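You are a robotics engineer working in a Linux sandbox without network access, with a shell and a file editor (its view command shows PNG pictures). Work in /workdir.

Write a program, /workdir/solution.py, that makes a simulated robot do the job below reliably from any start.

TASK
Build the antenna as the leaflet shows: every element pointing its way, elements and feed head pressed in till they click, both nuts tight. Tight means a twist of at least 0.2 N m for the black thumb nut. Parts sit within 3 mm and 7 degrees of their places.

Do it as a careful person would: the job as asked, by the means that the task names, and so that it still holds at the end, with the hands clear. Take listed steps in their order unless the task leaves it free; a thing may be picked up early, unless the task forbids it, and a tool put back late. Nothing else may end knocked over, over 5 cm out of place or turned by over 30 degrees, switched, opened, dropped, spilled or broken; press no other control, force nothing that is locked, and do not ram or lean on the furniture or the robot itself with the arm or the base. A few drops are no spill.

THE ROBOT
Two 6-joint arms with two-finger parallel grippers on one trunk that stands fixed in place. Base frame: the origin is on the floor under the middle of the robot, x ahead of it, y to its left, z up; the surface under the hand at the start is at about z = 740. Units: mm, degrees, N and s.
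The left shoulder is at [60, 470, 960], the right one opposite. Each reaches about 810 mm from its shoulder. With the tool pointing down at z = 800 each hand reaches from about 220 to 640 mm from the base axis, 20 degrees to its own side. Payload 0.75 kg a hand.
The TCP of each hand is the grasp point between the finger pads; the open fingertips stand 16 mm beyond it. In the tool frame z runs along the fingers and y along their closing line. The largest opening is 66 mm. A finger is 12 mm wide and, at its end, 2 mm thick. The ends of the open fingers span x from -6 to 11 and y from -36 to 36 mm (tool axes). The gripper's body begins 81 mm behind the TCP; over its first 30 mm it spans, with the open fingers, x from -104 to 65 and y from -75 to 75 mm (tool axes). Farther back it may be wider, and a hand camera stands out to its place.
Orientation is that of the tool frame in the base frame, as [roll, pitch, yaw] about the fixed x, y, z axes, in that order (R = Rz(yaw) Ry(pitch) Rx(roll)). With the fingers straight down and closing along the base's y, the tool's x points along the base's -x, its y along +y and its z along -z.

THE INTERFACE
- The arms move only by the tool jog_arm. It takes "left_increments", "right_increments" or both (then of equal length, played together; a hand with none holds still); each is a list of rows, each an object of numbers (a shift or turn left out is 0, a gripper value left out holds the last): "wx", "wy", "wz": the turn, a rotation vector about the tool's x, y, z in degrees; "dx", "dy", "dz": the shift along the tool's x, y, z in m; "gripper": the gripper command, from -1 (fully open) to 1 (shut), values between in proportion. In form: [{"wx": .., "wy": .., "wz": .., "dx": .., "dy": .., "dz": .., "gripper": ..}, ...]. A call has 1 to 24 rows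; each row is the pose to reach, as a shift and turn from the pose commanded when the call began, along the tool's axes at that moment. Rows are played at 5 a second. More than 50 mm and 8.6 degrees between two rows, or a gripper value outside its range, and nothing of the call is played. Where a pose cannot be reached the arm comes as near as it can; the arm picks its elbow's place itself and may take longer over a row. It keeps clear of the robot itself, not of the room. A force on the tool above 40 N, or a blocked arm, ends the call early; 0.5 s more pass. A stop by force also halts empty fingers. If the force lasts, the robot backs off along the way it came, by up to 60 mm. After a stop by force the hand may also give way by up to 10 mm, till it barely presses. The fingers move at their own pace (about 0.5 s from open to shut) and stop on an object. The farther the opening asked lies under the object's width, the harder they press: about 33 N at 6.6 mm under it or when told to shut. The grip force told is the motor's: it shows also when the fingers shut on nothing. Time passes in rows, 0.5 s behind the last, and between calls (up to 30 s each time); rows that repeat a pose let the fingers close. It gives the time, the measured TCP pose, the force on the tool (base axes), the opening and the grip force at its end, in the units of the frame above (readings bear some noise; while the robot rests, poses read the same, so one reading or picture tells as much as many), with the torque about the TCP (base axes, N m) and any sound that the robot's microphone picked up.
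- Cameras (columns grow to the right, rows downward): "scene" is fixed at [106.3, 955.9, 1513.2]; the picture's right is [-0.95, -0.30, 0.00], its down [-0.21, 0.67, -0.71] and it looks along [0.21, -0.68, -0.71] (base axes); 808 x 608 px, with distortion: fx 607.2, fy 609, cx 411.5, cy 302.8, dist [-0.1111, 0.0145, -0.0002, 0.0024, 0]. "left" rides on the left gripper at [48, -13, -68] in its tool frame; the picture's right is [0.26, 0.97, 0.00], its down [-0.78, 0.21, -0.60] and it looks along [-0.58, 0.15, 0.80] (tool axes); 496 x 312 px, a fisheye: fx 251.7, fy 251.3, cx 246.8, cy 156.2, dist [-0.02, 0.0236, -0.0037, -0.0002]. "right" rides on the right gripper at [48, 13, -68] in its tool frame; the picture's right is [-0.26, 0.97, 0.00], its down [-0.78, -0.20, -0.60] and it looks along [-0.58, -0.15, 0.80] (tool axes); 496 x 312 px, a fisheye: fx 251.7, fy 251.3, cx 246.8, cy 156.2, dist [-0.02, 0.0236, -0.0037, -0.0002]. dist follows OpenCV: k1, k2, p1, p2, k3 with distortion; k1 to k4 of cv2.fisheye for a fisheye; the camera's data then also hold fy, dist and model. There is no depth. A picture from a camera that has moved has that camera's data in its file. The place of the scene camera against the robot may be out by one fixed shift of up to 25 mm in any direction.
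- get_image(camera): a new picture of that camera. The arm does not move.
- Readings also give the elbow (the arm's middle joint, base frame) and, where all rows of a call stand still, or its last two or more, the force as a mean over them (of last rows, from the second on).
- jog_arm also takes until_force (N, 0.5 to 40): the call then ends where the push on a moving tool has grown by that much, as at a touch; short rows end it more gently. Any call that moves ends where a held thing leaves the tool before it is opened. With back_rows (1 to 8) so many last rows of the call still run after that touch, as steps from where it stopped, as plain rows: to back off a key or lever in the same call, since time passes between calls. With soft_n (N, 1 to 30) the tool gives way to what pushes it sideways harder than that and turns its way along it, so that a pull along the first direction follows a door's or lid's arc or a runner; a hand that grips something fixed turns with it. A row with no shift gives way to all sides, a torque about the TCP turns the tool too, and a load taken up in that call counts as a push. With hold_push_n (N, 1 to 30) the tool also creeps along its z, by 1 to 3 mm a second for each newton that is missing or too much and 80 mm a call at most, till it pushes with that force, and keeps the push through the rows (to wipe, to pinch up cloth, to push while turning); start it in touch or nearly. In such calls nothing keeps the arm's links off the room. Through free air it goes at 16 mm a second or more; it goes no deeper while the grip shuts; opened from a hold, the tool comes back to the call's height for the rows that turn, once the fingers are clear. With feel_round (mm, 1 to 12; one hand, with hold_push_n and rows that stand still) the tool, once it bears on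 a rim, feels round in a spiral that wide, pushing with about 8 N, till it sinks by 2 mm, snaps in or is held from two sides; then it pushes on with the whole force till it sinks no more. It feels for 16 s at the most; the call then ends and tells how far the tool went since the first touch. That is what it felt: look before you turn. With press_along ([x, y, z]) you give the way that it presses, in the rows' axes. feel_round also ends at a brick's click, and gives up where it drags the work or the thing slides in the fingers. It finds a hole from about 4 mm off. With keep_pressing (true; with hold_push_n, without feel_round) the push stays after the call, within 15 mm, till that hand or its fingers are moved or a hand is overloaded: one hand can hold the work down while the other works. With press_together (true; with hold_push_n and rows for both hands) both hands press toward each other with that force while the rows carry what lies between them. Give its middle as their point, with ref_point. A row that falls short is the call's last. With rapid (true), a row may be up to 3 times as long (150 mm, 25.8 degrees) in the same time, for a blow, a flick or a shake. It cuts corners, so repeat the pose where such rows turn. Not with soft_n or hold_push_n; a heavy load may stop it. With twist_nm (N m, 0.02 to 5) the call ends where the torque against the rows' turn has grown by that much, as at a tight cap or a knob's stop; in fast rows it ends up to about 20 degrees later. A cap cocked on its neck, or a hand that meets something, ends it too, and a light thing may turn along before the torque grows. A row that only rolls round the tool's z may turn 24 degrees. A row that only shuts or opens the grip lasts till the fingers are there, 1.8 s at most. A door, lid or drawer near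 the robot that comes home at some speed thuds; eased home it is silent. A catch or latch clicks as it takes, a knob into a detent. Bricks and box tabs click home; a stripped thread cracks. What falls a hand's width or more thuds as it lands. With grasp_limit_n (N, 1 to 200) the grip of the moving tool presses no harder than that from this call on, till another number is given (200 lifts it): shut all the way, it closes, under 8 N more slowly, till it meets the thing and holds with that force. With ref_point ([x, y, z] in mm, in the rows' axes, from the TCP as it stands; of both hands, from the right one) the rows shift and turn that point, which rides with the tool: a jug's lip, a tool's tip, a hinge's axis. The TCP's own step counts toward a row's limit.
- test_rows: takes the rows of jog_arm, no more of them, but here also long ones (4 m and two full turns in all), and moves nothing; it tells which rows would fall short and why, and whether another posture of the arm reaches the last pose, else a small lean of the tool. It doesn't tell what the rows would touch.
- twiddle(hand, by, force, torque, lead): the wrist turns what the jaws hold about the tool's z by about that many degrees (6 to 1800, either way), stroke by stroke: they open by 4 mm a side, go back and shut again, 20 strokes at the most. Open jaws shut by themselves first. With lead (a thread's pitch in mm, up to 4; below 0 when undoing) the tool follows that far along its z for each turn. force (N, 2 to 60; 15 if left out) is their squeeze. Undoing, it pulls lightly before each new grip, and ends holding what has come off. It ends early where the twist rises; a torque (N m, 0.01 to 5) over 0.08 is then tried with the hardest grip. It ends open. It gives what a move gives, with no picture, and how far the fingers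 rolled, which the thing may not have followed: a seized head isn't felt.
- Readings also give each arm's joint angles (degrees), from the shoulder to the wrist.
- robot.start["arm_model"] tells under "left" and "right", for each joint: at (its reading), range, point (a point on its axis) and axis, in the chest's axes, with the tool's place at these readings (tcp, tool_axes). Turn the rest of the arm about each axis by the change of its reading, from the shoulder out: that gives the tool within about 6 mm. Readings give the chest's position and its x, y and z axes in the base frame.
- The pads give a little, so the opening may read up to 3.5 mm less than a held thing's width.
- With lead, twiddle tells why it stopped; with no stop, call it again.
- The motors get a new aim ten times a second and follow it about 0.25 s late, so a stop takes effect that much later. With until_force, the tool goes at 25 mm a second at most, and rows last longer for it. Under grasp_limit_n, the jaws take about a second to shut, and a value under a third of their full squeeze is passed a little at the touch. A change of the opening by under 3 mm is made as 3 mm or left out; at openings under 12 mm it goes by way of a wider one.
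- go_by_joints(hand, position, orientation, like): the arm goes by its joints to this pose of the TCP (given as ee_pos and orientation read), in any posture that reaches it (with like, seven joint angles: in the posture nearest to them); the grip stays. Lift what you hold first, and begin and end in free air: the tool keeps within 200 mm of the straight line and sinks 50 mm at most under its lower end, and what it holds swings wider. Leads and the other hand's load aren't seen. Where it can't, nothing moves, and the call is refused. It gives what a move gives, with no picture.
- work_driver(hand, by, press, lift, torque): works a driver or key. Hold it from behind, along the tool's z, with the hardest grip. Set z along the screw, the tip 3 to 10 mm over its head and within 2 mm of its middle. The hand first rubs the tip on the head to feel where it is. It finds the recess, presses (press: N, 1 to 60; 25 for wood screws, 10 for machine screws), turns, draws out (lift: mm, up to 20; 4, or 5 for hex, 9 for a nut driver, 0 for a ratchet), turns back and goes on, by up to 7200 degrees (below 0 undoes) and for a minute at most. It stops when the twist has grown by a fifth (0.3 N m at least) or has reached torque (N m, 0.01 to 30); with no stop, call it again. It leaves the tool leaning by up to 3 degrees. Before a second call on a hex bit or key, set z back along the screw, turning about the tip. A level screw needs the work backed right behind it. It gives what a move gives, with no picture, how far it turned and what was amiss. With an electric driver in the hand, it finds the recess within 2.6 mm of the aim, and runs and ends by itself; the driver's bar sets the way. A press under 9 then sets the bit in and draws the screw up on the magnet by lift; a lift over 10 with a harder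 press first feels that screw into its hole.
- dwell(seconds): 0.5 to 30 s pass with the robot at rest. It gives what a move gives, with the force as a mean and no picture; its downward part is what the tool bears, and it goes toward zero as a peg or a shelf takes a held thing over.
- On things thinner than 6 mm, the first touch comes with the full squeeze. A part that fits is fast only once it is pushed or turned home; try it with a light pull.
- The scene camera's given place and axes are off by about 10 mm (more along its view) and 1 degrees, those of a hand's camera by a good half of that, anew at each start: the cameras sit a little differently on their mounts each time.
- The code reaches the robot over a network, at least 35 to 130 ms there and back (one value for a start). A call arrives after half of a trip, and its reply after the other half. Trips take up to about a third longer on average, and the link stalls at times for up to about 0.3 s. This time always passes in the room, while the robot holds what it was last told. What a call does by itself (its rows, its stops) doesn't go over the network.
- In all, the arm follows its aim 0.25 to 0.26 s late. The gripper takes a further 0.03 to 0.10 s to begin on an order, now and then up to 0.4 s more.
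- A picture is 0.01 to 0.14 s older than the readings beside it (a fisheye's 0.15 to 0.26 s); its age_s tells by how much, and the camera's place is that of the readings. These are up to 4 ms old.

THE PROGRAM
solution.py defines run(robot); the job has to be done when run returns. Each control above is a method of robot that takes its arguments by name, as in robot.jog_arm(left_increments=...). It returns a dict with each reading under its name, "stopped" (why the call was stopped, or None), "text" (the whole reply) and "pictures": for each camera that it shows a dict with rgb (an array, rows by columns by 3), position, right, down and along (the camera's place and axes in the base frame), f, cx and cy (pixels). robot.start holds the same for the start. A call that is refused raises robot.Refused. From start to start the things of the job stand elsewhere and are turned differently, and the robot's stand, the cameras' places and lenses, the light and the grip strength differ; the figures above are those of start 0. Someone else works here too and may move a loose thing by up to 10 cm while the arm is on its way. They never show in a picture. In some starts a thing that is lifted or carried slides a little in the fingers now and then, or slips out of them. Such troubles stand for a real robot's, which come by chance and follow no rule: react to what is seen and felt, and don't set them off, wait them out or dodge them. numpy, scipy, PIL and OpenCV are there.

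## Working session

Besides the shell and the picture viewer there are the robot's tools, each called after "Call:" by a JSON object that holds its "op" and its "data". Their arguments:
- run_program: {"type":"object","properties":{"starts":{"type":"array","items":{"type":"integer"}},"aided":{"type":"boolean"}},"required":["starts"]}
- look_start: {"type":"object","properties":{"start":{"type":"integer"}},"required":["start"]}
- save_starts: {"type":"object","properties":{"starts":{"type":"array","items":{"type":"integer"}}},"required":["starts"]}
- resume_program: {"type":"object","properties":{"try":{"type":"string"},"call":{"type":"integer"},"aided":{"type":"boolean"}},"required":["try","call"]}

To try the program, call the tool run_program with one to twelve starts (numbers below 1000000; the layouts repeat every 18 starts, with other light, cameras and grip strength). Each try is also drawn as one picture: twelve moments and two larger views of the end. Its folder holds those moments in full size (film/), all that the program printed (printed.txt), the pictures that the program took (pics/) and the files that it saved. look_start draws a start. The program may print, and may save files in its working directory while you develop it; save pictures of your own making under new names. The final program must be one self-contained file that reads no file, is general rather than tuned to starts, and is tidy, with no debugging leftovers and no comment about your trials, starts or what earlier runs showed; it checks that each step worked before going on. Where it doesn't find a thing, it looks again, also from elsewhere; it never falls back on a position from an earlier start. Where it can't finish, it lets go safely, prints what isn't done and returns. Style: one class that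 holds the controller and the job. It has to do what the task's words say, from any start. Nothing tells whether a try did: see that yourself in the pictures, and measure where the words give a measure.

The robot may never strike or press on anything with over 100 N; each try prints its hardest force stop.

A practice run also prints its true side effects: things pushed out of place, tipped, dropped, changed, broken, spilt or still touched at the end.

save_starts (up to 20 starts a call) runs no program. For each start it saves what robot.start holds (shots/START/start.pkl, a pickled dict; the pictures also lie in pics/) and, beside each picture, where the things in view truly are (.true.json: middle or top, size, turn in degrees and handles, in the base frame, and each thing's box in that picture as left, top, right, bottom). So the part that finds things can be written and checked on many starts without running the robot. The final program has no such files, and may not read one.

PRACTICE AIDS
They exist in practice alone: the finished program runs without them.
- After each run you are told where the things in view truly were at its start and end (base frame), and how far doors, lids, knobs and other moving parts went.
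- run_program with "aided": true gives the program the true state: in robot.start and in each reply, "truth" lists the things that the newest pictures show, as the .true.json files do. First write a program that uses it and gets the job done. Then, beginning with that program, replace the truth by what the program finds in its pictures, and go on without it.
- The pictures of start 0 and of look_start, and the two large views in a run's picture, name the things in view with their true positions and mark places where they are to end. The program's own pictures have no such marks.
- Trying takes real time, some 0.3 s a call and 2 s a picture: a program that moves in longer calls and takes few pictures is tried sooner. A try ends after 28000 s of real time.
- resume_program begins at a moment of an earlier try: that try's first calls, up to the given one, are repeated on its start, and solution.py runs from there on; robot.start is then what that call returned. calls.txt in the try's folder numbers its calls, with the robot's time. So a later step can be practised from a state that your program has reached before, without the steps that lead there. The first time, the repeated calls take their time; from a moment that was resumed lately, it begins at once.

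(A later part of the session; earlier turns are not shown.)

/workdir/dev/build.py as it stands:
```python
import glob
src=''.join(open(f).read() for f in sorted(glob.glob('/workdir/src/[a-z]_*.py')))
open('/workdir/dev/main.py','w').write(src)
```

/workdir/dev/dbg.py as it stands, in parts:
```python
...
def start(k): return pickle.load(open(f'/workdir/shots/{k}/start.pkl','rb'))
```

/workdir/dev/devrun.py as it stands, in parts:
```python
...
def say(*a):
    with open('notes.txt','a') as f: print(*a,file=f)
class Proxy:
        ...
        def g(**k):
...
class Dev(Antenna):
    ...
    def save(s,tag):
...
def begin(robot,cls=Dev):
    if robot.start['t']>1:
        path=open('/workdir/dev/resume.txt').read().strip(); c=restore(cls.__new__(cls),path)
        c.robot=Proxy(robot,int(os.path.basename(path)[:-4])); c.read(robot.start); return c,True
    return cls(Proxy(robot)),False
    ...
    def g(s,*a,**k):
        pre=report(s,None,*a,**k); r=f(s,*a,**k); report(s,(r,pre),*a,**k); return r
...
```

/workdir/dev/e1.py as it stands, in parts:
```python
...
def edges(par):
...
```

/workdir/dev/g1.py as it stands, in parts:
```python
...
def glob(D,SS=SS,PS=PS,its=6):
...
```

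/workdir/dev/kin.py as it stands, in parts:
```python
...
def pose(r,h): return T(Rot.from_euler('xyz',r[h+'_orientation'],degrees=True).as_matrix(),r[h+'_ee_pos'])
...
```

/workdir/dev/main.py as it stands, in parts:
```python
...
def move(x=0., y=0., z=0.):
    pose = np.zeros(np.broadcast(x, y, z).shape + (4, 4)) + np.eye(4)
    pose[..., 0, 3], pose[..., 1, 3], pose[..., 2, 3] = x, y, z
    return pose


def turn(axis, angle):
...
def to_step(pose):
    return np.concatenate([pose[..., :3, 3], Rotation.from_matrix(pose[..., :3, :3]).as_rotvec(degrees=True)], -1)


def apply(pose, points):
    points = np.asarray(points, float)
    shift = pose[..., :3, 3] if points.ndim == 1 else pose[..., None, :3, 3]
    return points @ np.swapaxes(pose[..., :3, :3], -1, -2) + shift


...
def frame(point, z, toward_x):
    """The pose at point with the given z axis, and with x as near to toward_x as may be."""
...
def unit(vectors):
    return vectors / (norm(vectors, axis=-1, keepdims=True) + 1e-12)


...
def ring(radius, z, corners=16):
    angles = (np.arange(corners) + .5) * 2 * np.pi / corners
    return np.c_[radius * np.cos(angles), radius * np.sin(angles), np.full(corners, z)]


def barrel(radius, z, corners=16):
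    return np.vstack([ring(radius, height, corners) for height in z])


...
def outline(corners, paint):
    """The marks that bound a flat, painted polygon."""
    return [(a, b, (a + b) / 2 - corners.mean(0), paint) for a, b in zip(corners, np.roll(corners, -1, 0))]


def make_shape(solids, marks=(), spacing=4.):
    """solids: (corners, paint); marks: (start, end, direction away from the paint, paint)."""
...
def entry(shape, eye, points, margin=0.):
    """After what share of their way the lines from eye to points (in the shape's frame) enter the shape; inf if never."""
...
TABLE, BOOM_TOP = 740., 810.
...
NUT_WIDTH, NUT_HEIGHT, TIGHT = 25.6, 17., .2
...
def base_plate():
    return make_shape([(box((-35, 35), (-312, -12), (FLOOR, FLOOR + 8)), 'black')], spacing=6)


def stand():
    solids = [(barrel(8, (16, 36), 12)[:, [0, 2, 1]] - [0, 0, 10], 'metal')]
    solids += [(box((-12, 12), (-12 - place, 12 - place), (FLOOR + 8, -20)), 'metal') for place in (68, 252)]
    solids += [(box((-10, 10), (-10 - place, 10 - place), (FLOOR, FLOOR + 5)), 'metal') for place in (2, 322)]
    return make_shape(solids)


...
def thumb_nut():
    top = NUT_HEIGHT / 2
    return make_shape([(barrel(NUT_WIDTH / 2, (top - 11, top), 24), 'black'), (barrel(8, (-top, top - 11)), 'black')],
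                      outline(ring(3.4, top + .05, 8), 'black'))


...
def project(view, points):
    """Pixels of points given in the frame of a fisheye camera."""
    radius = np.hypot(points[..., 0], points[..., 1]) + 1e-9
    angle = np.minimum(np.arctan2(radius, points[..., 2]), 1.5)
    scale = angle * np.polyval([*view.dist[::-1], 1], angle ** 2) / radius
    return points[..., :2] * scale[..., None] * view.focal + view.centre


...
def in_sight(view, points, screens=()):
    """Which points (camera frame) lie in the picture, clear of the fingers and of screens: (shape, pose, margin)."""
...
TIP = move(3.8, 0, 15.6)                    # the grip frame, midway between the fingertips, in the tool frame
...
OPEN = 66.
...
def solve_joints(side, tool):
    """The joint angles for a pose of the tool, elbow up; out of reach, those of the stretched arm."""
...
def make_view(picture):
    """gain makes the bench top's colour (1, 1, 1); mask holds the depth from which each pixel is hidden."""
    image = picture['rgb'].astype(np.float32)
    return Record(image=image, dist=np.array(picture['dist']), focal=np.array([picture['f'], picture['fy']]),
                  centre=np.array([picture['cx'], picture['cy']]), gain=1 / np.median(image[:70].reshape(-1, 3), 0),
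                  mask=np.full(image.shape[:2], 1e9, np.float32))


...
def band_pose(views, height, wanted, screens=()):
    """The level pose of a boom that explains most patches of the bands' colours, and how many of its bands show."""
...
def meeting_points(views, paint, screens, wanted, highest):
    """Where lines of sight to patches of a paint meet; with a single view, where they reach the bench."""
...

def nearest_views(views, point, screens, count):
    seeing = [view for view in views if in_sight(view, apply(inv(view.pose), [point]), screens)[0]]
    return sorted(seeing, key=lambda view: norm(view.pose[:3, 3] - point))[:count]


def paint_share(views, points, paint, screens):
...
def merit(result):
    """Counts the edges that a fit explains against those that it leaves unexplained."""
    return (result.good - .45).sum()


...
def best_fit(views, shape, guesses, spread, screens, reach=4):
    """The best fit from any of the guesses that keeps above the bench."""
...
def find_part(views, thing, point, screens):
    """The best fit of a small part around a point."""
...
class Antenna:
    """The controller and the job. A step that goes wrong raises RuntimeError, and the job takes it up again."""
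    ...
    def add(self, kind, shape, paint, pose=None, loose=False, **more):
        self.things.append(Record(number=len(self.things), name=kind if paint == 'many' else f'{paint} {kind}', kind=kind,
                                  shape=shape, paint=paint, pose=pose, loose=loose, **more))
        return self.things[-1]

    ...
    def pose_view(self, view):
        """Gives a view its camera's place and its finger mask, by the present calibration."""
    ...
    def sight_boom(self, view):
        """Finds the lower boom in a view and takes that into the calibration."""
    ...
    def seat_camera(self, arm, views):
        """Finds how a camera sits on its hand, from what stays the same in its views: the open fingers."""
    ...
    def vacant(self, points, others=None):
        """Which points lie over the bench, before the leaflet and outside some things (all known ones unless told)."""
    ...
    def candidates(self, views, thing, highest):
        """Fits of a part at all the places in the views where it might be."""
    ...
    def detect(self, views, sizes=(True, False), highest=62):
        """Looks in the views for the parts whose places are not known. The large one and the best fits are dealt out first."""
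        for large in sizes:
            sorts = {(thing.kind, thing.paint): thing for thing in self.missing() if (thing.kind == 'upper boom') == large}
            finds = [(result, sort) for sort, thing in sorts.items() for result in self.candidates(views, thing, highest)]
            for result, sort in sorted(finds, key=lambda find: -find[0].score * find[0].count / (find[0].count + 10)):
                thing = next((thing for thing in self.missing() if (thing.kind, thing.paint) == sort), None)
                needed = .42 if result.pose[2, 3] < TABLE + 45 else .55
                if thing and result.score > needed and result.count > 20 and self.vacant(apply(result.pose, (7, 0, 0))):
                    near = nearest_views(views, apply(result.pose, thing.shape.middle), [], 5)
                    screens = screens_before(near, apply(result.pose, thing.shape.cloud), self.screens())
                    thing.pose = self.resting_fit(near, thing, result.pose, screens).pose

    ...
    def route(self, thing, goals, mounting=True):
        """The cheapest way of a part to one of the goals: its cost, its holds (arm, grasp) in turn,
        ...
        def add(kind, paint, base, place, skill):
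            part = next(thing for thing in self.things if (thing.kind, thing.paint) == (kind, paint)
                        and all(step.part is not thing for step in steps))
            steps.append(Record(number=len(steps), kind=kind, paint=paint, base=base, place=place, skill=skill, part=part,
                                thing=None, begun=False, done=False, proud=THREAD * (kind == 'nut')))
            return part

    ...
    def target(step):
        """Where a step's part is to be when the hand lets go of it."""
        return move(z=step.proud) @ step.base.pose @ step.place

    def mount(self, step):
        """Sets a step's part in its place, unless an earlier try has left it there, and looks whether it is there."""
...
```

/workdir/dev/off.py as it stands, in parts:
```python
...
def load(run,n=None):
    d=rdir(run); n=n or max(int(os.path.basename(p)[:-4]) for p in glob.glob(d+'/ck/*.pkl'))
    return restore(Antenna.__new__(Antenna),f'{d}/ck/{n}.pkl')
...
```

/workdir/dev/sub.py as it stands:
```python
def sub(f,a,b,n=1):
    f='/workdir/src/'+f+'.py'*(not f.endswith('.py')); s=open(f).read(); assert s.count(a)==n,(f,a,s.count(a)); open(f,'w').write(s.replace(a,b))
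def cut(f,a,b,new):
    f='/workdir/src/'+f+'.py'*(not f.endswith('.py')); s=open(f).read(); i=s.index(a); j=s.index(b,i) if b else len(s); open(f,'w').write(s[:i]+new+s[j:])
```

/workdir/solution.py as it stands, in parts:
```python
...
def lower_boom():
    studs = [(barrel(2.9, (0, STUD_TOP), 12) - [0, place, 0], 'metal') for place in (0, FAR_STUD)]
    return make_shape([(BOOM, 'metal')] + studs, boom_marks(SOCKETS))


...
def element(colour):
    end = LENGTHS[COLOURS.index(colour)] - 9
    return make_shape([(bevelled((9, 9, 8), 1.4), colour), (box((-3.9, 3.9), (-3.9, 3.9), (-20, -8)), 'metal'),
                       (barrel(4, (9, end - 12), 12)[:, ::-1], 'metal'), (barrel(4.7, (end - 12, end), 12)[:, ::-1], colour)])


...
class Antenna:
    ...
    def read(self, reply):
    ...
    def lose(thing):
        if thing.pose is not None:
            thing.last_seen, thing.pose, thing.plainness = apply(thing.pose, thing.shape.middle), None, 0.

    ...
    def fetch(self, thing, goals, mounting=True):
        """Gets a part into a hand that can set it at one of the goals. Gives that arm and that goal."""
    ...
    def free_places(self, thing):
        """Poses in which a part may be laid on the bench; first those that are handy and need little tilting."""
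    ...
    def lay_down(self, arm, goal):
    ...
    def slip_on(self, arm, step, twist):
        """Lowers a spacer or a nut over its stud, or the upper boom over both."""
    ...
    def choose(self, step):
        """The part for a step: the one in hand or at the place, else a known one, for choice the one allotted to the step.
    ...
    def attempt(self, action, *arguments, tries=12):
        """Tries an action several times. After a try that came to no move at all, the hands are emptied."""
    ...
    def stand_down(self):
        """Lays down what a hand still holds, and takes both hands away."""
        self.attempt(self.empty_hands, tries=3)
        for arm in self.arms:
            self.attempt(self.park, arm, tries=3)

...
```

View /workdir/v/nut139b.png

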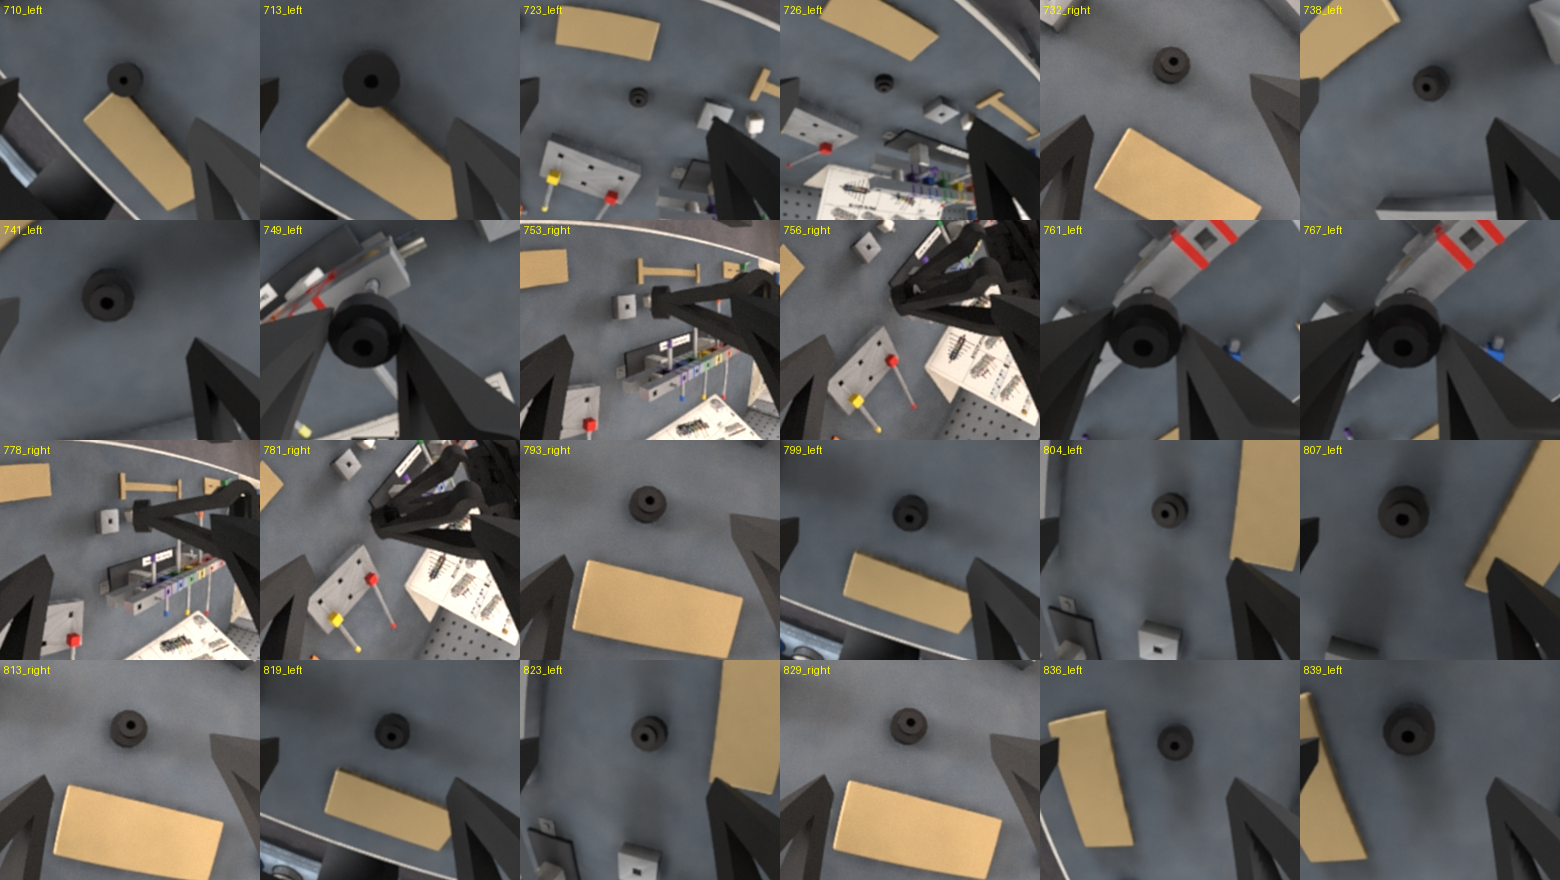

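Call:
{"op": "save_starts", "data": {"starts": [139]}}

```text
shots/139: start.pkl, pics/000_scene.true.json, pics/000_right.true.json, pics/000_left.true.json
```

```bash
cd /workdir; sed -n 318,470p solution.py
```

```text
    return points[..., :2] * scale[..., None] * view.focal + view.centre


def rays(view, pixels):
    flat = (np.asarray(pixels, float) - view.centre) / view.focal
    radius = norm(flat, axis=-1, keepdims=True) + 1e-9
    angle = radius
    for _ in range(5):
        angle = radius / np.polyval([*view.dist[::-1], 1], angle ** 2)
    return np.concatenate([flat / radius * np.sin(angle), np.cos(angle)], -1)


def sample(image, pixels):
    grid = pixels.reshape(len(pixels), -1, 2).astype(np.float32)
    values = cv2.remap(image, grid, None, cv2.INTER_LINEAR, borderMode=cv2.BORDER_REPLICATE)
    return values.reshape(pixels.shape[:-1] + image.shape[2:])


def in_sight(view, points, screens=()):
    """Which points (camera frame) lie in the picture, clear of the fingers and of screens: (shape, pose, margin)."""
    pixels = project(view, points)
    size = np.array(view.mask.shape[::-1])
    seen = ((pixels > 3) & (pixels < size - 4)).all(1)
    column, row = np.clip(pixels.round().astype(int), 0, size - 1).T
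    seen &= view.mask[row, column] > norm(points, axis=1)
    for shape, pose, margin in screens:
        local = inv(pose) @ view.pose
        ends, eye = apply(local, points), local[:3, 3]
        course = unit(ends - eye)
        near = seen & (norm(np.cross(course, shape.middle - eye), axis=1) < shape.radius + margin)
        if near.any():
            seen[near] = entry(shape, eye, (ends - .4 * course)[near], margin) > 1
    return seen


def edge_points(view, shape, pose, screens=(), pitch=3.):
    """Points on the visible edges of a shape, with their pixels and the edges' normals in the picture."""
    local = inv(view.pose) @ pose
    eye, edges = inv(local)[:3, 3], shape.edges
    front = [np.einsum('ij,ij->i', edges[:, k:k + 3], eye - edges[:, :3]) > 0 for k in (6, 9)]
    crease = front[0] & front[1] & (edges[:, 18] > 0)
    shown = (front[0] != front[1]) | crease | (edges[:, 19] < 0)
    edges, crease = edges[shown], crease[shown]
    length = norm(project(view, apply(local, edges[:, :3])) - project(view, apply(local, edges[:, 3:6])), axis=1)
    counts = np.where(length > .8, np.clip(length / pitch, 1, 40), 0).astype(int)
    index = np.repeat(np.arange(len(edges)), counts)
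    share = (np.arange(len(index)) - np.repeat(np.cumsum(counts) - counts, counts) + .5) / counts[index]
    points = edges[index, :3] + share[:, None] * (edges[index, 3:6] - edges[index, :3])
    seen = in_sight(view, apply(local, points), [(shape, pose, 0.), *screens])
    points, edges, crease = points[seen], edges[index[seen]], crease[index[seen]]
    ahead = apply(local, points)
    pixels = project(view, ahead)
    slopes = np.stack([project(view, ahead + .01 * axis) - pixels for axis in np.eye(3)], -1) / .01
    along, away = (np.einsum('nij,nj->ni', slopes, way @ local[:3, :3].T)
                   for way in (edges[:, 3:6] - edges[:, :3], edges[:, 12:15]))
    normals = unit(along[:, ::-1] * [1, -1])
    normals *= np.where((normals * away).sum(1, keepdims=True) < 0, -1, 1)
    return Record(points=points, ahead=ahead, pixels=pixels, normals=normals, crease=crease,
                  paint=edges[:, 15:18] * ~crease[:, None], slope=np.einsum('ni,nij->nj', normals, slopes))


def response(paint, change):
    """How well a change of colour per pixel, going outward across an edge, suits the edge's paint."""
    return np.where(paint.any(-1), -(paint * change).sum(-1), .8 * norm(change, axis=-1))


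def match_edges(view, found, reach):
    """Adds to edge points the offset (pixels) and the strength of the best edge within reach."""
    steps = np.arange(-reach - 1.5, reach + 1.6, .5)
    line = found.pixels[:, None] + steps[:, None] * found.normals[:, None]
    side = found.normals[:, None, ::-1] * [1, -1]
    profile = sum(sample(view.image, line + k * side) for k in (-1, 0, 1)) / 3 * view.gain
    answer = response(found.paint[:, None], (profile[:, 4:] - profile[:, :-4]) / 2)
    steps, inner = steps[3:-3], answer[:, 1:-1]
    peaks = (inner >= answer[:, :-2]) & (inner > answer[:, 2:])
    best = (peaks * np.sqrt(np.maximum(inner, 0)) * np.exp(-(steps / (reach + .5)) ** 2)).argmax(1)
    rows = np.arange(len(best))
    before, peak, after = (answer[rows, best + k] for k in range(3))
    found.offset = steps[best] + np.clip(.25 * (after - before) / (2 * peak - before - after + 1e-9), -.25, .25)
    found.strength = np.clip(peak / .04 - .4, 0, 1) * peaks[rows, best]
    return found


def screens_before(views, points, screens):
    """Those screens that come near the lines of sight to the points."""
    points = points[::len(points) // 40 + 1]
    return [(shape, pose, margin) for shape, pose, margin in screens if any(
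        entry(shape, apply(inv(pose), view.pose[:3, 3]), apply(inv(pose), points), 12.).min() < 1 for view in views)]


def fit(views, shape, guess, spread, screens=(), reaches=(5, 3, 2, 1.5), start=None, about=None):
    """The pose of a shape that suits the pictures best. spread: how far it may lie from guess along and about the axes
    of a frame (its own unless told). Gives the pose, what the pictures tell of it and the share of edge points that agree.
    Blur makes painted and bare things look fatter or thinner than they are; that is fitted along with the pose."""
    pose, local = guess if start is None else start, np.eye(4) if about is None else inv(about) @ guess
    measure = np.eye(8)
    measure[:6, :6] = np.kron(np.eye(2), local[:3, :3])
    measure[:3, 3:6] = np.radians(np.cross(local[:3, 3], local[:3, :3].T).T)
    stiffness = measure.T / np.square([*spread, .4, .4]) @ measure
    for reach in reaches:
        matches = [(view, edge_points(view, shape, pose, screens)) for view in views]
        matches = [(view, match_edges(view, found, reach)) for view, found in matches if len(found.points)]
        if not matches:
            return Record(pose=pose, score=0., count=0, good=np.zeros(0), knowledge=np.zeros((6, 6)))
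        slope = np.vstack([found.slope @ view.pose[:3, :3].T @ pose[:3, :3] for view, found in matches])
        points, offset, strength, crease, paint = (np.concatenate([getattr(found, name) for _, found in matches])
                                                   for name in ('points', 'offset', 'strength', 'crease', 'paint'))
        jacobian = np.c_[slope, np.radians(np.cross(points, slope)), paint.any(1), ~paint.any(1) & ~crease]
        astray, step = np.r_[to_step(inv(guess) @ pose), 0, 0], np.zeros(8)
        for width in reach * np.array([1, .6, .4, .3, .3]):
            weight = strength * np.where(crease, .5, 1) / (1 + ((offset - jacobian @ step) / width) ** 2) ** 2 / reach
            step = np.linalg.solve(jacobian.T * weight @ jacobian + stiffness, jacobian.T @ (weight * offset) - stiffness @ astray)
        pose = pose @ to_pose(step[:6])
        good = strength * np.exp(-(offset - jacobian @ step) ** 2)
    return Record(pose=pose, good=good[~crease], count=(~crease).sum(), score=good[~crease].sum() / max((~crease).sum(), 1),
                  knowledge=(jacobian.T * good ** 2 @ jacobian)[:6, :6] / 4)


def slide(view, shape, pose, reach, screens=(), step=2):
    """Shifts the drawing of a shape over the picture. Gives the best score and the turn of the camera that it means."""
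    found = edge_points(view, shape, pose, screens, 5.)
    if len(found.points) < 8:
        return 0., np.eye(4)
    keep = np.linspace(0, len(found.points) - 1, min(len(found.points), 160)).astype(int)
    ahead, normals, paint = found.ahead[keep], found.normals[keep], found.paint[keep]
    middle = unit(unit(ahead).mean(0))
    across = unit(np.cross(middle, [0, 1, .01]))
    grid = np.arange(-reach, reach + .1, step) / view.focal[0]
    turns = Rotation.from_rotvec([a * across + b * np.cross(middle, across) for a in grid for b in grid]).as_matrix()
    pixels = project(view, ahead @ turns.transpose(0, 2, 1))
    soft = cv2.GaussianBlur(view.image, (0, 0), step / 2)
    change = (sample(soft, pixels + normals) - sample(soft, pixels - normals)) * view.gain / 2
    scores = (np.tanh(response(paint, change) / .06) * np.where(paint.any(1), 1, .5)).mean(1)
    best = np.eye(4)
    best[:3, :3] = turns[scores.argmax()]
    return scores.max(), best


def seek(view, shape, pose, reach, spread, screens=()):
    """The fit of a shape that may show some pixels away from where its pose puts it."""
    swing = slide(view, shape, pose, reach, screens)[1]
    return fit([view], shape, view.pose @ swing @ inv(view.pose) @ pose, spread, screens, (7, 5, 3, 2, 1.5))


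# ---------------------------------------------------------------- the arms

DOWN = np.diag([-1., 1., -1., 1.])
TIP = move(3.8, 0, 15.6)                    # the grip frame, midway between the fingertips, in the tool frame
UPPER_ARM, FOREARM, HAND, BEND = 305.853, 300., 199.744, 11.227
LOWEST = np.array([-170, -95, 23, -165, 14, -170])
HIGHEST = np.array([170, 66, 170, 165, 121, 170])
SAG = np.array([0, .75, .3, 0, 0, 0])        # how far each joint rests from its aim, friction aside
FRICTION = np.array([.13, .9, .22, .08, .2, .12])   # how far each joint lags behind its aim
```

```bash
cd /workdir/dev; export OMP_NUM_THREADS=1 OPENBLAS_NUM_THREADS=1; cat > rp.py <<'EOF'
"""offline views and calibration from the saved pictures of a self-contained run"""
import sys,glob,json,pickle,os
from main import *
from PIL import Image
class Run:
    def __init__(s,run,start):
        s.dir=f'/workdir/runs/{run}_start{start}/pics/'
        class R: pass
        R.start=pickle.load(open(f'/workdir/shots/{start}/start.pkl','rb'))
        s.c=c=Antenna(R); s.nominal={a.name:a.mount.copy() for a in c.arms}
        s.files={int(os.path.basename(f).split('_')[0]):f for f in glob.glob(s.dir+'*.png') if 'scene' not in f}
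        s.files.pop(0,None); s.order=sorted(s.files)
        cache=f'/workdir/cache/rp_{run}_{start}.pkl'
        if os.path.exists(cache):
            d,c.boom.pose=pickle.load(open(cache,'rb'))
            for a,x in zip(c.arms,d): a.errors,a.mount,a.gain=x
        else:
            views=[s.view(n) for n in s.order[:32]]
            c.boom.pose=band_pose(views[:3],BOOM_TOP,lambda p:p[:,1,1]>.95)[0]
            for a in c.arms:
                own=[v for v in views[:18] if v.side==a.side]; a.opening=OPEN
                print(a.name,len(own),c.seat_camera(a,own))
                for v in own: c.sight_boom(v)
            for v in views[18:]: c.sight_boom(v)
            print([len(a.sightings) for a in c.arms],c.boom.pose[:3,3].round(1))
            pickle.dump(([(a.errors,a.mount,a.gain) for a in c.arms],c.boom.pose),open(cache,'wb'))
    def view(s,n,opening=None):
        f=s.files[n]; j=json.load(open(f[:-3]+'json')); j['rgb']=np.array(Image.open(f).convert('RGB'))
        name=f[:-4].split('_')[-1]; side=1 if name=='left' else -1
        v=make_view(j); tool=frame(j['position'],j['along'],j['right'])@inv(s.nominal[name])@inv(TIP)
        v.side,v.readings,v.opening=side,solve_joints(side,tool),round(opening or OPEN)
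        return s.c.pose_view(v)
EOF
cat > n2.py <<'EOF'
from rp import *
r=Run('046',139); c=r.c
nut=next(t for t in c.things if t.kind=='nut')
def model(both):
    top=NUT_HEIGHT/2
    o=outline(ring(3.4,top+.05,8),'black')
    if both: o=o+outline(ring(3.4,-top-.05,8)[::-1],'black') if isinstance(o,list) else np.vstack([o,outline(ring(3.4,-top-.05,8)[::-1],'black')])
    return make_shape([(barrel(NUT_WIDTH/2,(top-11,top),24),'black'),(barrel(8,(-top,top-11)),'black')],o)
def where(v):
    pts=meeting_points(v,'black',[],lambda p:(abs(p[...,0]-370)<120)&(abs(p[...,1]-90)<130),20); return pts
for ns in ((710,713),(723,726),(723,726,732),(738,741),(793,799),(804,807),(836,839)):
    vs=[r.view(n) for n in ns]; p=where(vs)
    if not p: print(ns,'none'); continue
    p=p[0]; out=[]
    for both in (0,1):
        sh=model(both)
        for e in nut.alike:
            f=best_fit(vs,sh,(move(p[0],p[1],TABLE+8.5)@e)[None],[3,3,3,5,5,5],[],6)
            out.append('%.2f/%d m%.1f z%.1f'%(f.score,f.count,merit(f),f.pose[2,3]-TABLE))
    print(ns,p.round(),' | '.join(out))
EOF
grep -n "^def outline(" -A8 main.py; grep -n "^def make_shape" -A32 main.py; time python3 n2.py
```

```text
125:def outline(corners, paint):
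126-    """The marks that bound a flat, painted polygon."""
127-    return [(a, b, (a + b) / 2 - corners.mean(0), paint) for a, b in zip(corners, np.roll(corners, -1, 0))]
128-
129-
130-def make_shape(solids, marks=(), spacing=4.):
131-    """solids: (corners, paint); marks: (start, end, direction away from the paint, paint)."""
132-    planes, edges, cloud, corners = [], [], [], []
133-    for index, (points, paint) in enumerate(solids):
130:def make_shape(solids, marks=(), spacing=4.):
131-    """solids: (corners, paint); marks: (start, end, direction away from the paint, paint)."""
132-    planes, edges, cloud, corners = [], [], [], []
133-    for index, (points, paint) in enumerate(solids):
134-        hull = ConvexHull(points)
135-        faces, face_of = np.unique(hull.equations.round(4) + 0., axis=0, return_inverse=True)
136-        face_of = face_of.ravel()
137-        planes.append(faces)
138-        corners.append(points[hull.vertices])
139-        for i, triangle in enumerate(hull.simplices):
140-            for k, j in enumerate(hull.neighbors[i]):
141-                if face_of[i] < face_of[j]:
142-                    a, b = points[np.delete(triangle, k)]
143-                    first, second = faces[face_of[i], :3], faces[face_of[j], :3]
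144-                    edges.append(np.r_[a, b, first, second, first + second, contrast(paint), first @ second < .7, index])
145-            a, b, c = min((np.roll(points[triangle], k, 0) for k in range(3)), key=lambda t: norm(t[1] - t[2]))
146-            for share in np.linspace(0, 1, 2 + int(max(norm(b - a), norm(c - a)) / spacing)):
147-                cloud.append(a + share * np.linspace(b - a, c - a, 2 + int(share * norm(b - c) / spacing)))
148-    for a, b, away, paint in marks:
149-        edges.append(np.r_[a, b, np.zeros(6), away, contrast(paint), 0, -1])
150-    padded = np.tile([0, 0, 0, -1e3], (len(planes), max(map(len, planes), default=1), 1))
151-    for slot, faces in zip(padded, planes):
152-        slot[:len(faces)] = faces
153-    edges = np.array(edges)
154-    cloud = np.vstack(cloud or [edges[:, :3]])
155-    cloud = cloud[np.unique((cloud / (.8 * spacing)).round(), axis=0, return_index=True)[1]]
156-    bounds = np.array([(points.min(0), points.max(0)) for points in corners])
157-    corners = np.vstack(corners or [cloud])
158-    middle = (corners.min(0) + corners.max(0)) / 2
159-    patches = [(points.mean(0) + .7 * (points[::len(points) // 12 * 2 + 1] - points.mean(0)), paint) for points, paint in solids]
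160-    return Record(patches=patches, planes=padded, edges=edges, cloud=cloud, corners=corners, bounds=bounds, middle=middle,
161-                  radius=norm(corners - middle, axis=1).max())
162-
left 11 True
right 7 True
[17, 6] [507.9 510.6 810. ]
(710, 713) [345.  87. 749.] 0.86/93 m37.7 z9.4 | 0.47/133 m3.2 z13.3 | 0.86/93 m37.7 z9.4 | 0.42/149 m-4.7 z13.3
(723, 726) [386.  90. 749.] 0.72/75 m20.2 z3.3 | 0.73/85 m23.8 z7.7 | 0.72/75 m20.2 z3.3 | 0.73/101 m28.4 z7.9
(723, 726, 732) [386.  90. 749.] 0.59/110 m15.3 z3.8 | 0.45/127 m0.1 z9.1 | 0.59/110 m15.3 z3.8 | 0.46/153 m2.2 z9.5
(738, 741) [388.  93. 749.] 0.73/95 m26.2 z3.1 | 0.55/131 m13.2 z8.5 | 0.73/95 m26.2 z3.1 | 0.58/148 m19.0 z8.8
(793, 799) [382.  62. 746.] 0.00/0 m0.0 z8.5 | 0.60/88 m13.4 z5.8 | 0.00/0 m0.0 z8.5 | 0.63/104 m18.2 z5.8
(804, 807) [383.  59. 749.] 0.75/93 m28.3 z2.8 | 0.65/126 m25.3 z8.5 | 0.75/93 m28.3 z2.8 | 0.66/144 m30.3 z8.7
(836, 839) [384.  62. 749.] 0.80/93 m32.6 z3.2 | 0.57/130 m15.1 z8.9 | 0.80/93 m32.6 z3.2 | 0.60/146 m22.6 z9.1
real	0m6.161s
user	0m6.004s
sys	0m0.104s
```

```bash
cd /workdir/dev; export OMP_NUM_THREADS=1 OPENBLAS_NUM_THREADS=1; cp -r ../src ../cache/src_046; cp ../solution.py ../cache/solution_046.py; grep -n "^def entry" -A16 main.py; sed -n '/^def element(/,/^def thumb_nut/p' main.py; grep -n "^def ring" -A5 main.py; grep -n "^def lower_boom" -A14 main.py; sed -n '/^def make_grasps/,/^def attitudes/p' main.py | head -60
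```

```text
169:def entry(shape, eye, points, margin=0.):
170-    """After what share of their way the lines from eye to points (in the shape's frame) enter the shape; inf if never."""
171-    height = shape.planes[..., :3] @ eye[:, None] + shape.planes[..., 3:] - margin
172-    rate = shape.planes[..., :3] @ (points - eye).T
173-    rate[abs(rate) < 1e-9] = 1e-9
174-    crossing = -height / rate
175-    enter = np.maximum(np.where(rate < 0, crossing, 0).max(1), 0)
176-    leave = np.minimum(np.where(rate > 0, crossing, 1).min(1), 1)
177-    return np.where(enter < leave, enter, np.inf).min(0, initial=np.inf)
178-
179-
180-# ---------------------------------------------------------------- the kit
181-# A boom's frame lies on its top face at the red end's stud, with y toward the red end.
182-# The frame of any other part lies in the middle of its body, with a peg pointing down and a rod along x.
183-
184-TABLE, BOOM_TOP = 740., 810.
185-FLOOR = TABLE - BOOM_TOP
def element(colour):
    end = LENGTHS[COLOURS.index(colour)] - 9
    return make_shape([(bevelled((9, 9, 8), 1.4), colour), (box((-3.9, 3.9), (-3.9, 3.9), (-20, -8)), 'metal'),
                       (barrel(4, (9, end - 12), 12)[:, ::-1], 'metal'), (barrel(4.7, (end - 12, end), 12)[:, ::-1], colour)])


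def feed_head():
    """Its shaded sides are no brighter than the bench, so its outline is treated like that of bare metal."""
    shape = make_shape([(bevelled((11, 11, 11), 2.5), 'metal'), (box((-3.9, 3.9), (-3.9, 3.9), (-25, -11)), 'metal')],
                       outline(ring(4.1, 11.8, 12), 'brass'))
    shape.patches = [(shape.patches[0][0], 'white'), shape.patches[1], (ring(2, 11.8, 4), 'brass')]
    return shape


def spacer(paint):
    holes = [mark for end in (10.05, -10.05) for mark in outline(ring(3.4, end, 8), 'black')]
    return make_shape([(barrel(10, (-10, 10), 24), paint)], holes)


def thumb_nut():
112:def ring(radius, z, corners=16):
113-    angles = (np.arange(corners) + .5) * 2 * np.pi / corners
114-    return np.c_[radius * np.cos(angles), radius * np.sin(angles), np.full(corners, z)]
115-
116-
117-def barrel(radius, z, corners=16):
208:def lower_boom():
209-    studs = [(barrel(2.9, (0, STUD_TOP), 12) - [0, place, 0], 'metal') for place in (0, FAR_STUD)]
210-    return make_shape([(BOOM, 'metal')] + studs, boom_marks(SOCKETS))
211-
212-
213-def upper_boom():
214-    marks = boom_marks(SOCKETS + (FEED_SOCKET,))
215-    for place, height in itertools.product((0, FAR_STUD), (.05, -20.05)):
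216-        marks += outline(ring(3.4, height, 8) - [0, place, 0], 'black')
217-    shape = make_shape([(BOOM, 'metal')], marks)
218-    faces = BANDS.reshape(-1, 2, 1, 3) + [(0, 0, 0), (10, 0, -9), (-10, 0, -9)]
219-    shape.patches = list(zip(faces.reshape(-1, 6, 3), COLOURS))
220-    return shape
221-
222-
def make_grasps(kind, shape):
    all_round, slanted = range(-180, 180, 15), range(-45, 46, 15)
    if kind == 'element':
        end = shape.corners[:, 0].max()
        sets = [pinches([DOWN], 18, all_round, {3: 0, 0: 1, -2: 3}, 0, firm=True),
                pinches([move(z=-6) @ turn('x', 90) @ DOWN], 28, all_round, {3: 0}, 5),
                pinches([turn('z', 90) @ DOWN], 18, [pitch for pitch in all_round if 30 <= pitch % 90 <= 60], {-5: 0}, 6)]
        for along, pitch in itertools.product((21, 31, 42, 54, 70, 90, 115, end - 6), slanted):
            if along < end - 4:
                corner, frames = 4.9 * abs(np.sin(np.radians(pitch))), move(along) @ turn('x', np.arange(0, 360, 15)) @ DOWN
                depths = {(past - corner) / np.cos(np.radians(pitch)): cost for past, cost in ((8, 0), (5, .3), (3.8, 1), (2.7, 2.5))}
                sets.append(pinches(frames, 8, [pitch], depths, 1 + abs(along - 42) / 20, passing=along <= 70))
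    elif kind == 'feed head':
        sides = turn('z', np.array([0, 90])) @ DOWN
        sets = [pinches(sides, 22, all_round, {4: 0, 0: 1, -3: 2}, 0, firm=True, passing=True),
                pinches(move(z=-20) @ sides, 8, all_round, {3: 0}, 2, passing=True)]
    elif kind == 'upper boom':
        sets = [pinches([move(0, -174 - off, -10) @ turn('y', roll) @ turn('z', 90) @ DOWN], 20, slanted, {6: 0, 3: 1},
                        (off / 16) ** 2, firm=roll == 0 and abs(off) < 30, passing=abs(off) < 30)
                for off in (0, -12, 12, -26, 26, -42, 42) for roll in (0, 90, 180, 270)]
    else:
        sides = move(z=1.5 * (kind == 'nut')) @ turn('z', np.arange(0, 180, 15)) @ DOWN
        ends = [sides] + [turn('x', 180) @ sides] * (kind == 'spacer')
        width = 2 * shape.corners[:, 0].max()
        sets = [pinches(np.concatenate(ends), width, slanted, {4: 0, 1: 1, -2: 3}, 0, firm=True, passing=True),
                pinches(sides, width, (-120, -105, -90, -75, -60, 60, 75, 90, 105, 120, 150, 180, -150), {4: 0, 1: 1}, 1)]
    return np.concatenate(sets)


def stances(thing, grasps):
    """For each grasp, the ways in which the open hand may stand: square to the part, or askew, so that the pads turn it.
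    A rod turns far, a block only a little, and neither while the peg stands in a hole."""
    yaws = {'element': (0, -20, 20, -40, 40, -60, 60), 'feed head': (0, -20, 20)}.get(thing.kind, (0,))
    yaw, pitch = np.array([(yaw, 0) for yaw in yaws] + [(0, 10)] * (thing.kind == 'upper boom')).T
    ways, square = np.repeat(grasps[:, None], len(yaw), 1), thing.pose @ grasps['pose'][:, None]
    ways['pose'] = inv(thing.pose) @ placed(turn('y', pitch) @ turn('z', yaw) @ square, square[..., :3, 3])
    ways['width'] = np.minimum(ways['width'] + abs(yaw) * (ways['width'] < 10) / 3 + (abs(yaw) + pitch) / 4, OPEN - GAPE)
    ways['cost'] += 7 * (abs(yaw) + pitch > 0) + abs(yaw) / 8
    ways['cost'][abs(yaw) > np.where(grasps['width'][:, None] < 10, 60, 20) * (thing.pose[2, 2] < .9)] = np.inf
    return ways


def attitudes(kind, shape):
```

```bash
cd /workdir/dev; export OMP_NUM_THREADS=1 OPENBLAS_NUM_THREADS=1; cat > ed.py <<'EOF'
from sub import *
sub('b_shape','''def make_shape(solids, marks=(), spacing=4.):
    """solids: (corners, paint); marks: (start, end, direction away from the paint, paint)."""''',
'''def make_shape(solids, marks=(), spacing=4., dark=False):
    """solids: (corners, paint); marks: (start, end, direction away from the paint, paint).
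    dark: the outline of one solid shows no better than a crease where another lies behind it."""''')
sub('b_shape',"radius=norm(corners - middle, axis=1).max())","radius=norm(corners - middle, axis=1).max(), dark=dark)")
sub('c_models',"""    return make_shape([(barrel(NUT_WIDTH / 2, (top - 11, top), 24), 'black'), (barrel(8, (-top, top - 11)), 'black')],
                      outline(ring(3.4, top + .05, 8), 'black'))""",
"""    return make_shape([(barrel(NUT_WIDTH / 2, (top - 11, top), 24), 'black'), (barrel(8, (-top, top - 11)), 'black')],
                      bore(top), dark=True)""")
sub('c_models',"""def spacer(paint):
    holes = [mark for end in (10.05, -10.05) for mark in outline(ring(3.4, end, 8), 'black')]
    return make_shape([(barrel(10, (-10, 10), 24), paint)], holes)
""",'''def bore(end):
    """The marks of a hole for a stud, on the faces at a height and at its negative."""
    return [mark for side in (1, -1) for mark in outline(ring(3.4, side * (end + .05), 8), 'black')]


def spacer(paint):
    return make_shape([(barrel(10, (-10, 10), 24), paint)], bore(10))
''')
sub('d_see',"""    ahead = apply(local, points)
    pixels = project(view, ahead)
    slopes""","""    if shape.dark:
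        beyond = 2 * (points + .7 * unit(edges[:, 12:15])) - eye
        crease |= (edges[:, 19] >= 0) & (entry(shape, eye, beyond) < 1)
    ahead = apply(local, points)
    pixels = project(view, ahead)
    slopes""")
sub('i_look',"""                if thing and result.score > needed and result.count > 20 and self.vacant(apply(result.pose, (7, 0, 0))):
""","""                if (thing and result.score > needed and result.count > 20
                        and self.vacant(apply(result.pose, thing.shape.bounds[0, 1] * (.8, 0, 0)))):
""")
EOF
python3 ed.py && python3 build.py; cat > n2.py <<'EOF'
from rp import *
r=Run('046',139); c=r.c
nut=next(t for t in c.things if t.kind=='nut')
def where(v): return meeting_points(v,'black',[],lambda p:(abs(p[...,0]-370)<120)&(abs(p[...,1]-90)<130),20)
for ns in ((710,),(710,713),(723,726),(723,726,732),(738,),(738,741),(793,799),(804,),(804,807),(813,819,823),(836,),(836,839)):
    vs=[r.view(n) for n in ns]; p=where(vs)
    if not p: print(ns,'none'); continue
    p=p[0]; out=[]
    for e in nut.alike:
        f=best_fit(vs,nut.shape,(move(p[0],p[1],TABLE+8.5)@e)[None],[3,3,3,5,5,5],[],6)
        out.append('%.2f/%d m%.1f z%.1f'%(f.score,f.count,merit(f),f.pose[2,3]-TABLE))
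    f=find_part(vs,nut,p,[])
    print(ns,p.round(),' | '.join(out),'find up=%.1f %.2f'%(f.pose[2,2],f.score))
EOF
python3 n2.py
```

```text
(710,) [345.  87. 749.] 0.85/34 m13.5 z8.6 | 0.61/34 m5.5 z10.5 find up=0.9 0.70
(710, 713) [345.  87. 749.] 0.86/93 m37.7 z9.4 | 0.62/99 m16.8 z13.8 find up=1.0 0.71
(723, 726) [386.  90. 749.] 0.71/73 m19.1 z3.4 | 0.87/72 m30.2 z7.9 find up=-1.0 0.87
(723, 726, 732) [386.  90. 749.] 0.58/106 m13.4 z4.4 | 0.56/107 m12.3 z9.1 find up=1.0 0.59
(738,) [386. 171. 749.] 0.24/34 m-7.2 z8.7 | 0.23/34 m-7.5 z9.0 find up=0.9 0.24
(738, 741) [388.  93. 749.] 0.73/95 m26.2 z3.1 | 0.84/96 m37.9 z8.9 find up=-1.0 0.85
(793, 799) [382.  62. 746.] 0.00/0 m0.0 z8.5 | 0.88/68 m28.9 z5.9 find up=-1.0 0.87
(804,) [477.  13. 749.] 0.16/36 m-10.6 z7.9 | 0.13/38 m-12.3 z10.6 find up=-0.0 0.25
(804, 807) [383.  59. 749.] 0.75/93 m28.3 z2.8 | 0.87/93 m39.4 z8.9 find up=-1.0 0.87
(813, 819, 823) [383.  61. 746.] 0.00/0 m0.0 z8.5 | 0.71/102 m26.3 z8.0 find up=-1.0 0.71
(836,) [384.  62. 749.] 0.76/34 m10.5 z6.0 | 0.96/34 m17.3 z9.1 find up=-1.0 0.96
(836, 839) [384.  62. 749.] 0.80/93 m32.6 z3.2 | 0.93/94 m45.5 z9.1 find up=-1.0 0.92
```

```bash
cd /workdir/dev; export OMP_NUM_THREADS=1 OPENBLAS_NUM_THREADS=1; cat > n3.py <<'EOF'
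from rp import *
import time
r=Run('046',139); c=r.c
c.add('stand', stand(), 'white', c.boom.pose); c.add('base plate', base_plate(), 'black', c.boom.pose)
for s in c.steps[:9]:
    s.part.pose=s.base.pose@s.place; s.part.loose=False; s.done=True
st=c.steps[9]; st.begun=True; nut=st.part; nut.last_seen=c.target(st)[:3,3]
c.things=[t for t in c.things if t.pose is not None or t is nut]
for ns in ((860,863),(860,863,866),(860,863,866,871)):
    nut.pose=None; vs=[r.view(n) for n in ns]
    print([('%.2f/%d'%(f.score,f.count)) for f in c.candidates(vs,nut,140)])
    c.detect(vs,highest=140)
    print(ns, None if nut.pose is None else (to_step(inv(st.base.pose@st.place)@nut.pose)[:3].round(1),nut.pose[2,2].round(2)))
goal=st.base.pose@st.place
def show(tag):
    t=time.time(); ro=c.route(nut,goal@nut.same); print(tag,round(ro.cost,1),ro.holds and [(a.name,g['pose'][2,2].round(2)) for a,g in ro.holds],round(time.time()-t,1))
nut.pose=move(z=4.5)@goal@turn('x',180); show('stud')
nut.pose=move(z=4.5)@c.steps[10].base.pose@c.steps[10].place@turn('x',180); show('far stud')
for x,y in ((384,62),(300,400),(620,200),(600,-100),(400,700)):
    nut.pose=move(x,y,748.5)@turn('x',180); show((x,y))
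EOF
python3 n3.py; sed -n 25,60p devrun.py; cat resume.txt; ls ../runs/044_start112/ck | sort -n | tr '\n' ' '
```

```text
['0.00/0']
(860, 863) None
['0.00/0']
(860, 863, 866) None
['0.00/0']
(860, 863, 866, 871) None
stud 70.0 None 0.1
far stud 70.0 None 0.0
(384, 62) 14.7 [('right', np.float64(0.87)), ('left', np.float64(-1.0))] 0.1
(300, 400) 70.0 None 0.0
(620, 200) 70.0 None 0.0
(600, -100) 17.1 [('right', np.float64(0.87)), ('left', np.float64(-1.0))] 0.0
(400, 700) 70.0 None 0.0
class Dev(Antenna):
    def look(s,arm):
        v=super().look(arm); os.makedirs('views',exist_ok=True); s.nv=getattr(s,'nv',0)+1; v.n=s.nv
        d=dict(vars(v),image=v.image.astype('u1'),mask=None,things=[(t.number,t.pose) for t in s.things],arms=[(a.pose,a.opening) for a in s.arms],mount=arm.mount,call=s.robot.n)
        pickle.dump(d,open(f'views/{s.nv}.pkl','wb')); return v
    def save(s,tag):
        s.read(s.robot.dwell(seconds=.5)); os.makedirs('ck',exist_ok=True)
        st={k:v for k,v in vars(s).items() if k not in('robot','reply')}
        masks=[a.masks for a in s.arms]
        for a in s.arms: a.masks={}
        keep=[(t,t.grasps) for t in s.things if hasattr(t,'grasps')]
        for t,_ in keep: t.grasps=None
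        pickle.dump(st,open(f'ck/{s.robot.n}.pkl','wb'))
        for t,g in keep: t.grasps=g
        for a,m in zip(s.arms,masks): a.masks=m
        say(f'== ck {s.robot.n} {tag} t={s.reply["t"]:.0f} real={time.time()-T0:.0f} cpu={time.process_time():.0f} view={getattr(s,"nv",0)}')
def restore(c,path):
    st=pickle.load(open(path,'rb')); vars(c).update(st); G={}; refresh(c)
    for t in c.things:
        if hasattr(t,'grasps'):
            if (t.kind,t.paint) not in G: G[t.kind,t.paint]=make_grasps(t.kind,t.shape)
            t.grasps=G[t.kind,t.paint]; t.same,t.alike,t.resting=attitudes(t.kind,t.shape)
    for t in c.things: vars(t).setdefault('vain_searches',0); vars(t).setdefault('plainness',0.)
    if not hasattr(c.steps[0],'begun'): c.steps=c.leaflet_steps()
    c.snapped=False
    if not hasattr(c,'dice'): c.dice=np.random.default_rng(0)
    return c
def begin(robot,cls=Dev):
    if robot.start['t']>1:
        path=open('/workdir/dev/resume.txt').read().strip(); c=restore(cls.__new__(cls),path)
        c.robot=Proxy(robot,int(os.path.basename(path)[:-4])); c.read(robot.start); return c,True
    return cls(Proxy(robot)),False
def gs(g):
    P=g['pose']; return 'w%.0f p%s z%s y%s'%(g['width'],P[:3,3].round(1).tolist(),P[:3,2].round(2).tolist(),P[:3,1].round(1).tolist())
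def st(P): return to_step(P).round(1).tolist()
def wrapm(name,report):
/workdir/runs/026_start0/ck/337.pkl
103.pkl 175.pkl 247.pkl 310.pkl 371.pkl 430.pkl 491.pkl 523.pkl 566.pkl 607.pkl 726.pkl 847.pkl 901.pkl 958.pkl 1034.pkl 1099.pkl 1179.pkl 1224.pkl 1266.pkl 
```

```bash
cd /workdir/dev; export OMP_NUM_THREADS=1 OPENBLAS_NUM_THREADS=1; cat > ed.py <<'EOF'
from sub import *
sub('f_find',"""def nearest_views(views, point, screens, count):
    seeing = [view for view in views if in_sight(view, apply(inv(view.pose), [point]), screens)[0]]
""",'''def nearest_views(views, point, screens, count):
    """The nearest views that show a part around a point. The point itself may be hidden, as in a stud."""
    seeing = [view for view in views
              if in_sight(view, apply(inv(view.pose), [point + 8 * unit(view.pose[:3, 3] - point)]), screens)[0]]
''')
EOF
python3 ed.py && python3 build.py; python3 n3.py | head -6; grep "== ck" ../runs/044_start121/notes.txt | cut -c1-70 | sed -n 9,13p; sed -n 116,126p devrun.py; grep -n "nearest_views(" main.py | cut -c1-140
```

```text
['0.87/82']
(860, 863) (array([0.2, 0.4, 5.9]), np.float64(-1.0))
['0.87/121']
(860, 863, 866) (array([-0.1,  0. ,  6.4]), np.float64(-1.0))
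['0.85/160']
(860, 863, 866, 871) (array([-0.4,  0.1,  6.7]), np.float64(-1.0))
== ck 645 step 7 white spacer t=1214 real=1368 cpu=135 view=107
== ck 675 step 8 many upper boom t=1272 real=1427 cpu=136 view=112
== ck 798 step 9 black nut t=1562 real=1674 cpu=139 view=118
== ck 926 step 10 black nut t=1852 real=1934 cpu=140 view=124
== ck 970 step 11 red element t=1914 real=1990 cpu=144 view=130
for n,r in dict(follow=r_follow,route=r_route,confirm=r_confirm,measure_load=r_load,site=r_site,settle=r_settle,grip=r_grip,feel_in=r_press,press=r_press2,bear=r_bear,inspect=r_inspect,examine=r_examine).items(): wrapm(n,r)
def refresh(c):
    for t in c.things:
        if t.kind=='element': t.shape=element(t.paint)
        if t.number==0: t.shape=robot_base()
        if t.kind=='feed head': t.shape=feed_head()
        if t.kind=='nut': t.shape=thumb_nut()
        if t.kind=='stand': t.shape=stand()
        if t.kind=='base plate': t.shape=base_plate()
        if t.kind=='spacer': t.shape=spacer(t.paint)
        if t.kind=='upper boom': t.shape=upper_boom()
723:def nearest_views(views, point, screens, count):
798:    views = nearest_views(views, point, screens, 4)
1334:        near = nearest_views(views, apply(guess, (20, 0, 30)), [], 6)
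1346:                near = nearest_views(views, guess[:3, 3], [], 5)
1377:            near = nearest_views(views, apply(pose, thing.shape.middle), [], 6)
1401:                    near = nearest_views(views, apply(result.pose, thing.shape.middle), [], 5)
1454:                near = nearest_views(views, apply(thing.pose, thing.shape.middle), screens, 3)
```

```bash
cd /workdir/dev; python3 - <<'EOF'
s=open('devrun.py').read()
s=s.replace("""    for t in c.things:
        if t.kind=='element': t.shape=element(t.paint)""","""    for t in c.things:
        vars(t.shape).setdefault('dark',False); t.name=t.kind if t.paint=='many' else f'{t.paint} {t.kind}'
        if t.kind=='lower boom': t.shape=lower_boom()
        if t.kind=='element': t.shape=element(t.paint)""")
open('devrun.py','w').write(s)
EOF
cat > t9.py <<'EOF'
from devrun import *
def run(robot):
    c,resumed=begin(robot)
    try:
        for k,onstud in ((9,True),(10,False)):
            step=c.steps[k]; nut=c.choose(step); goal=step.base.pose@step.place
            arm,_=c.fetch(nut,goal@nut.same)
            places=(p for p in c.free_places(nut) if p[2,2]<-.9)
            for _ in range(60):
                goals=np.array(list(itertools.islice(places,8))); goals=(move(z=np.array([2.5,7]))[:,None]@goals).reshape(-1,4,4)
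                if c.route(nut,goals,False).holds: break
            c.lay_down(*c.fetch(nut,goals,False)); say('#### laid collar up',st(nut.pose))
            if onstud:
                arm,g=c.fetch(nut,move(z=5)@goal@turn('x',180)@nut.same,False)
                tw=inv(move(z=5)@goal)@g; step.begun=True
                try: c.slip_on(arm,step,tw)
                except RuntimeError as e: say('#### slip_on',e)
                say('#### on stud',arm.load is None)
            c.lose(nut); c.save(f'provoked {k}')
            say('#### result',c.attempt(c.carry_out,step))
        c.stand_down()
    except Exception: say(traceback.format_exc())
EOF
echo /workdir/runs/044_start121/ck/798.pkl > resume.txt; cd ..; printf "import sys; sys.path.insert(0,'/workdir/dev')\nfrom t9 import run\n" > solution.py
```

```text
(no output)
```

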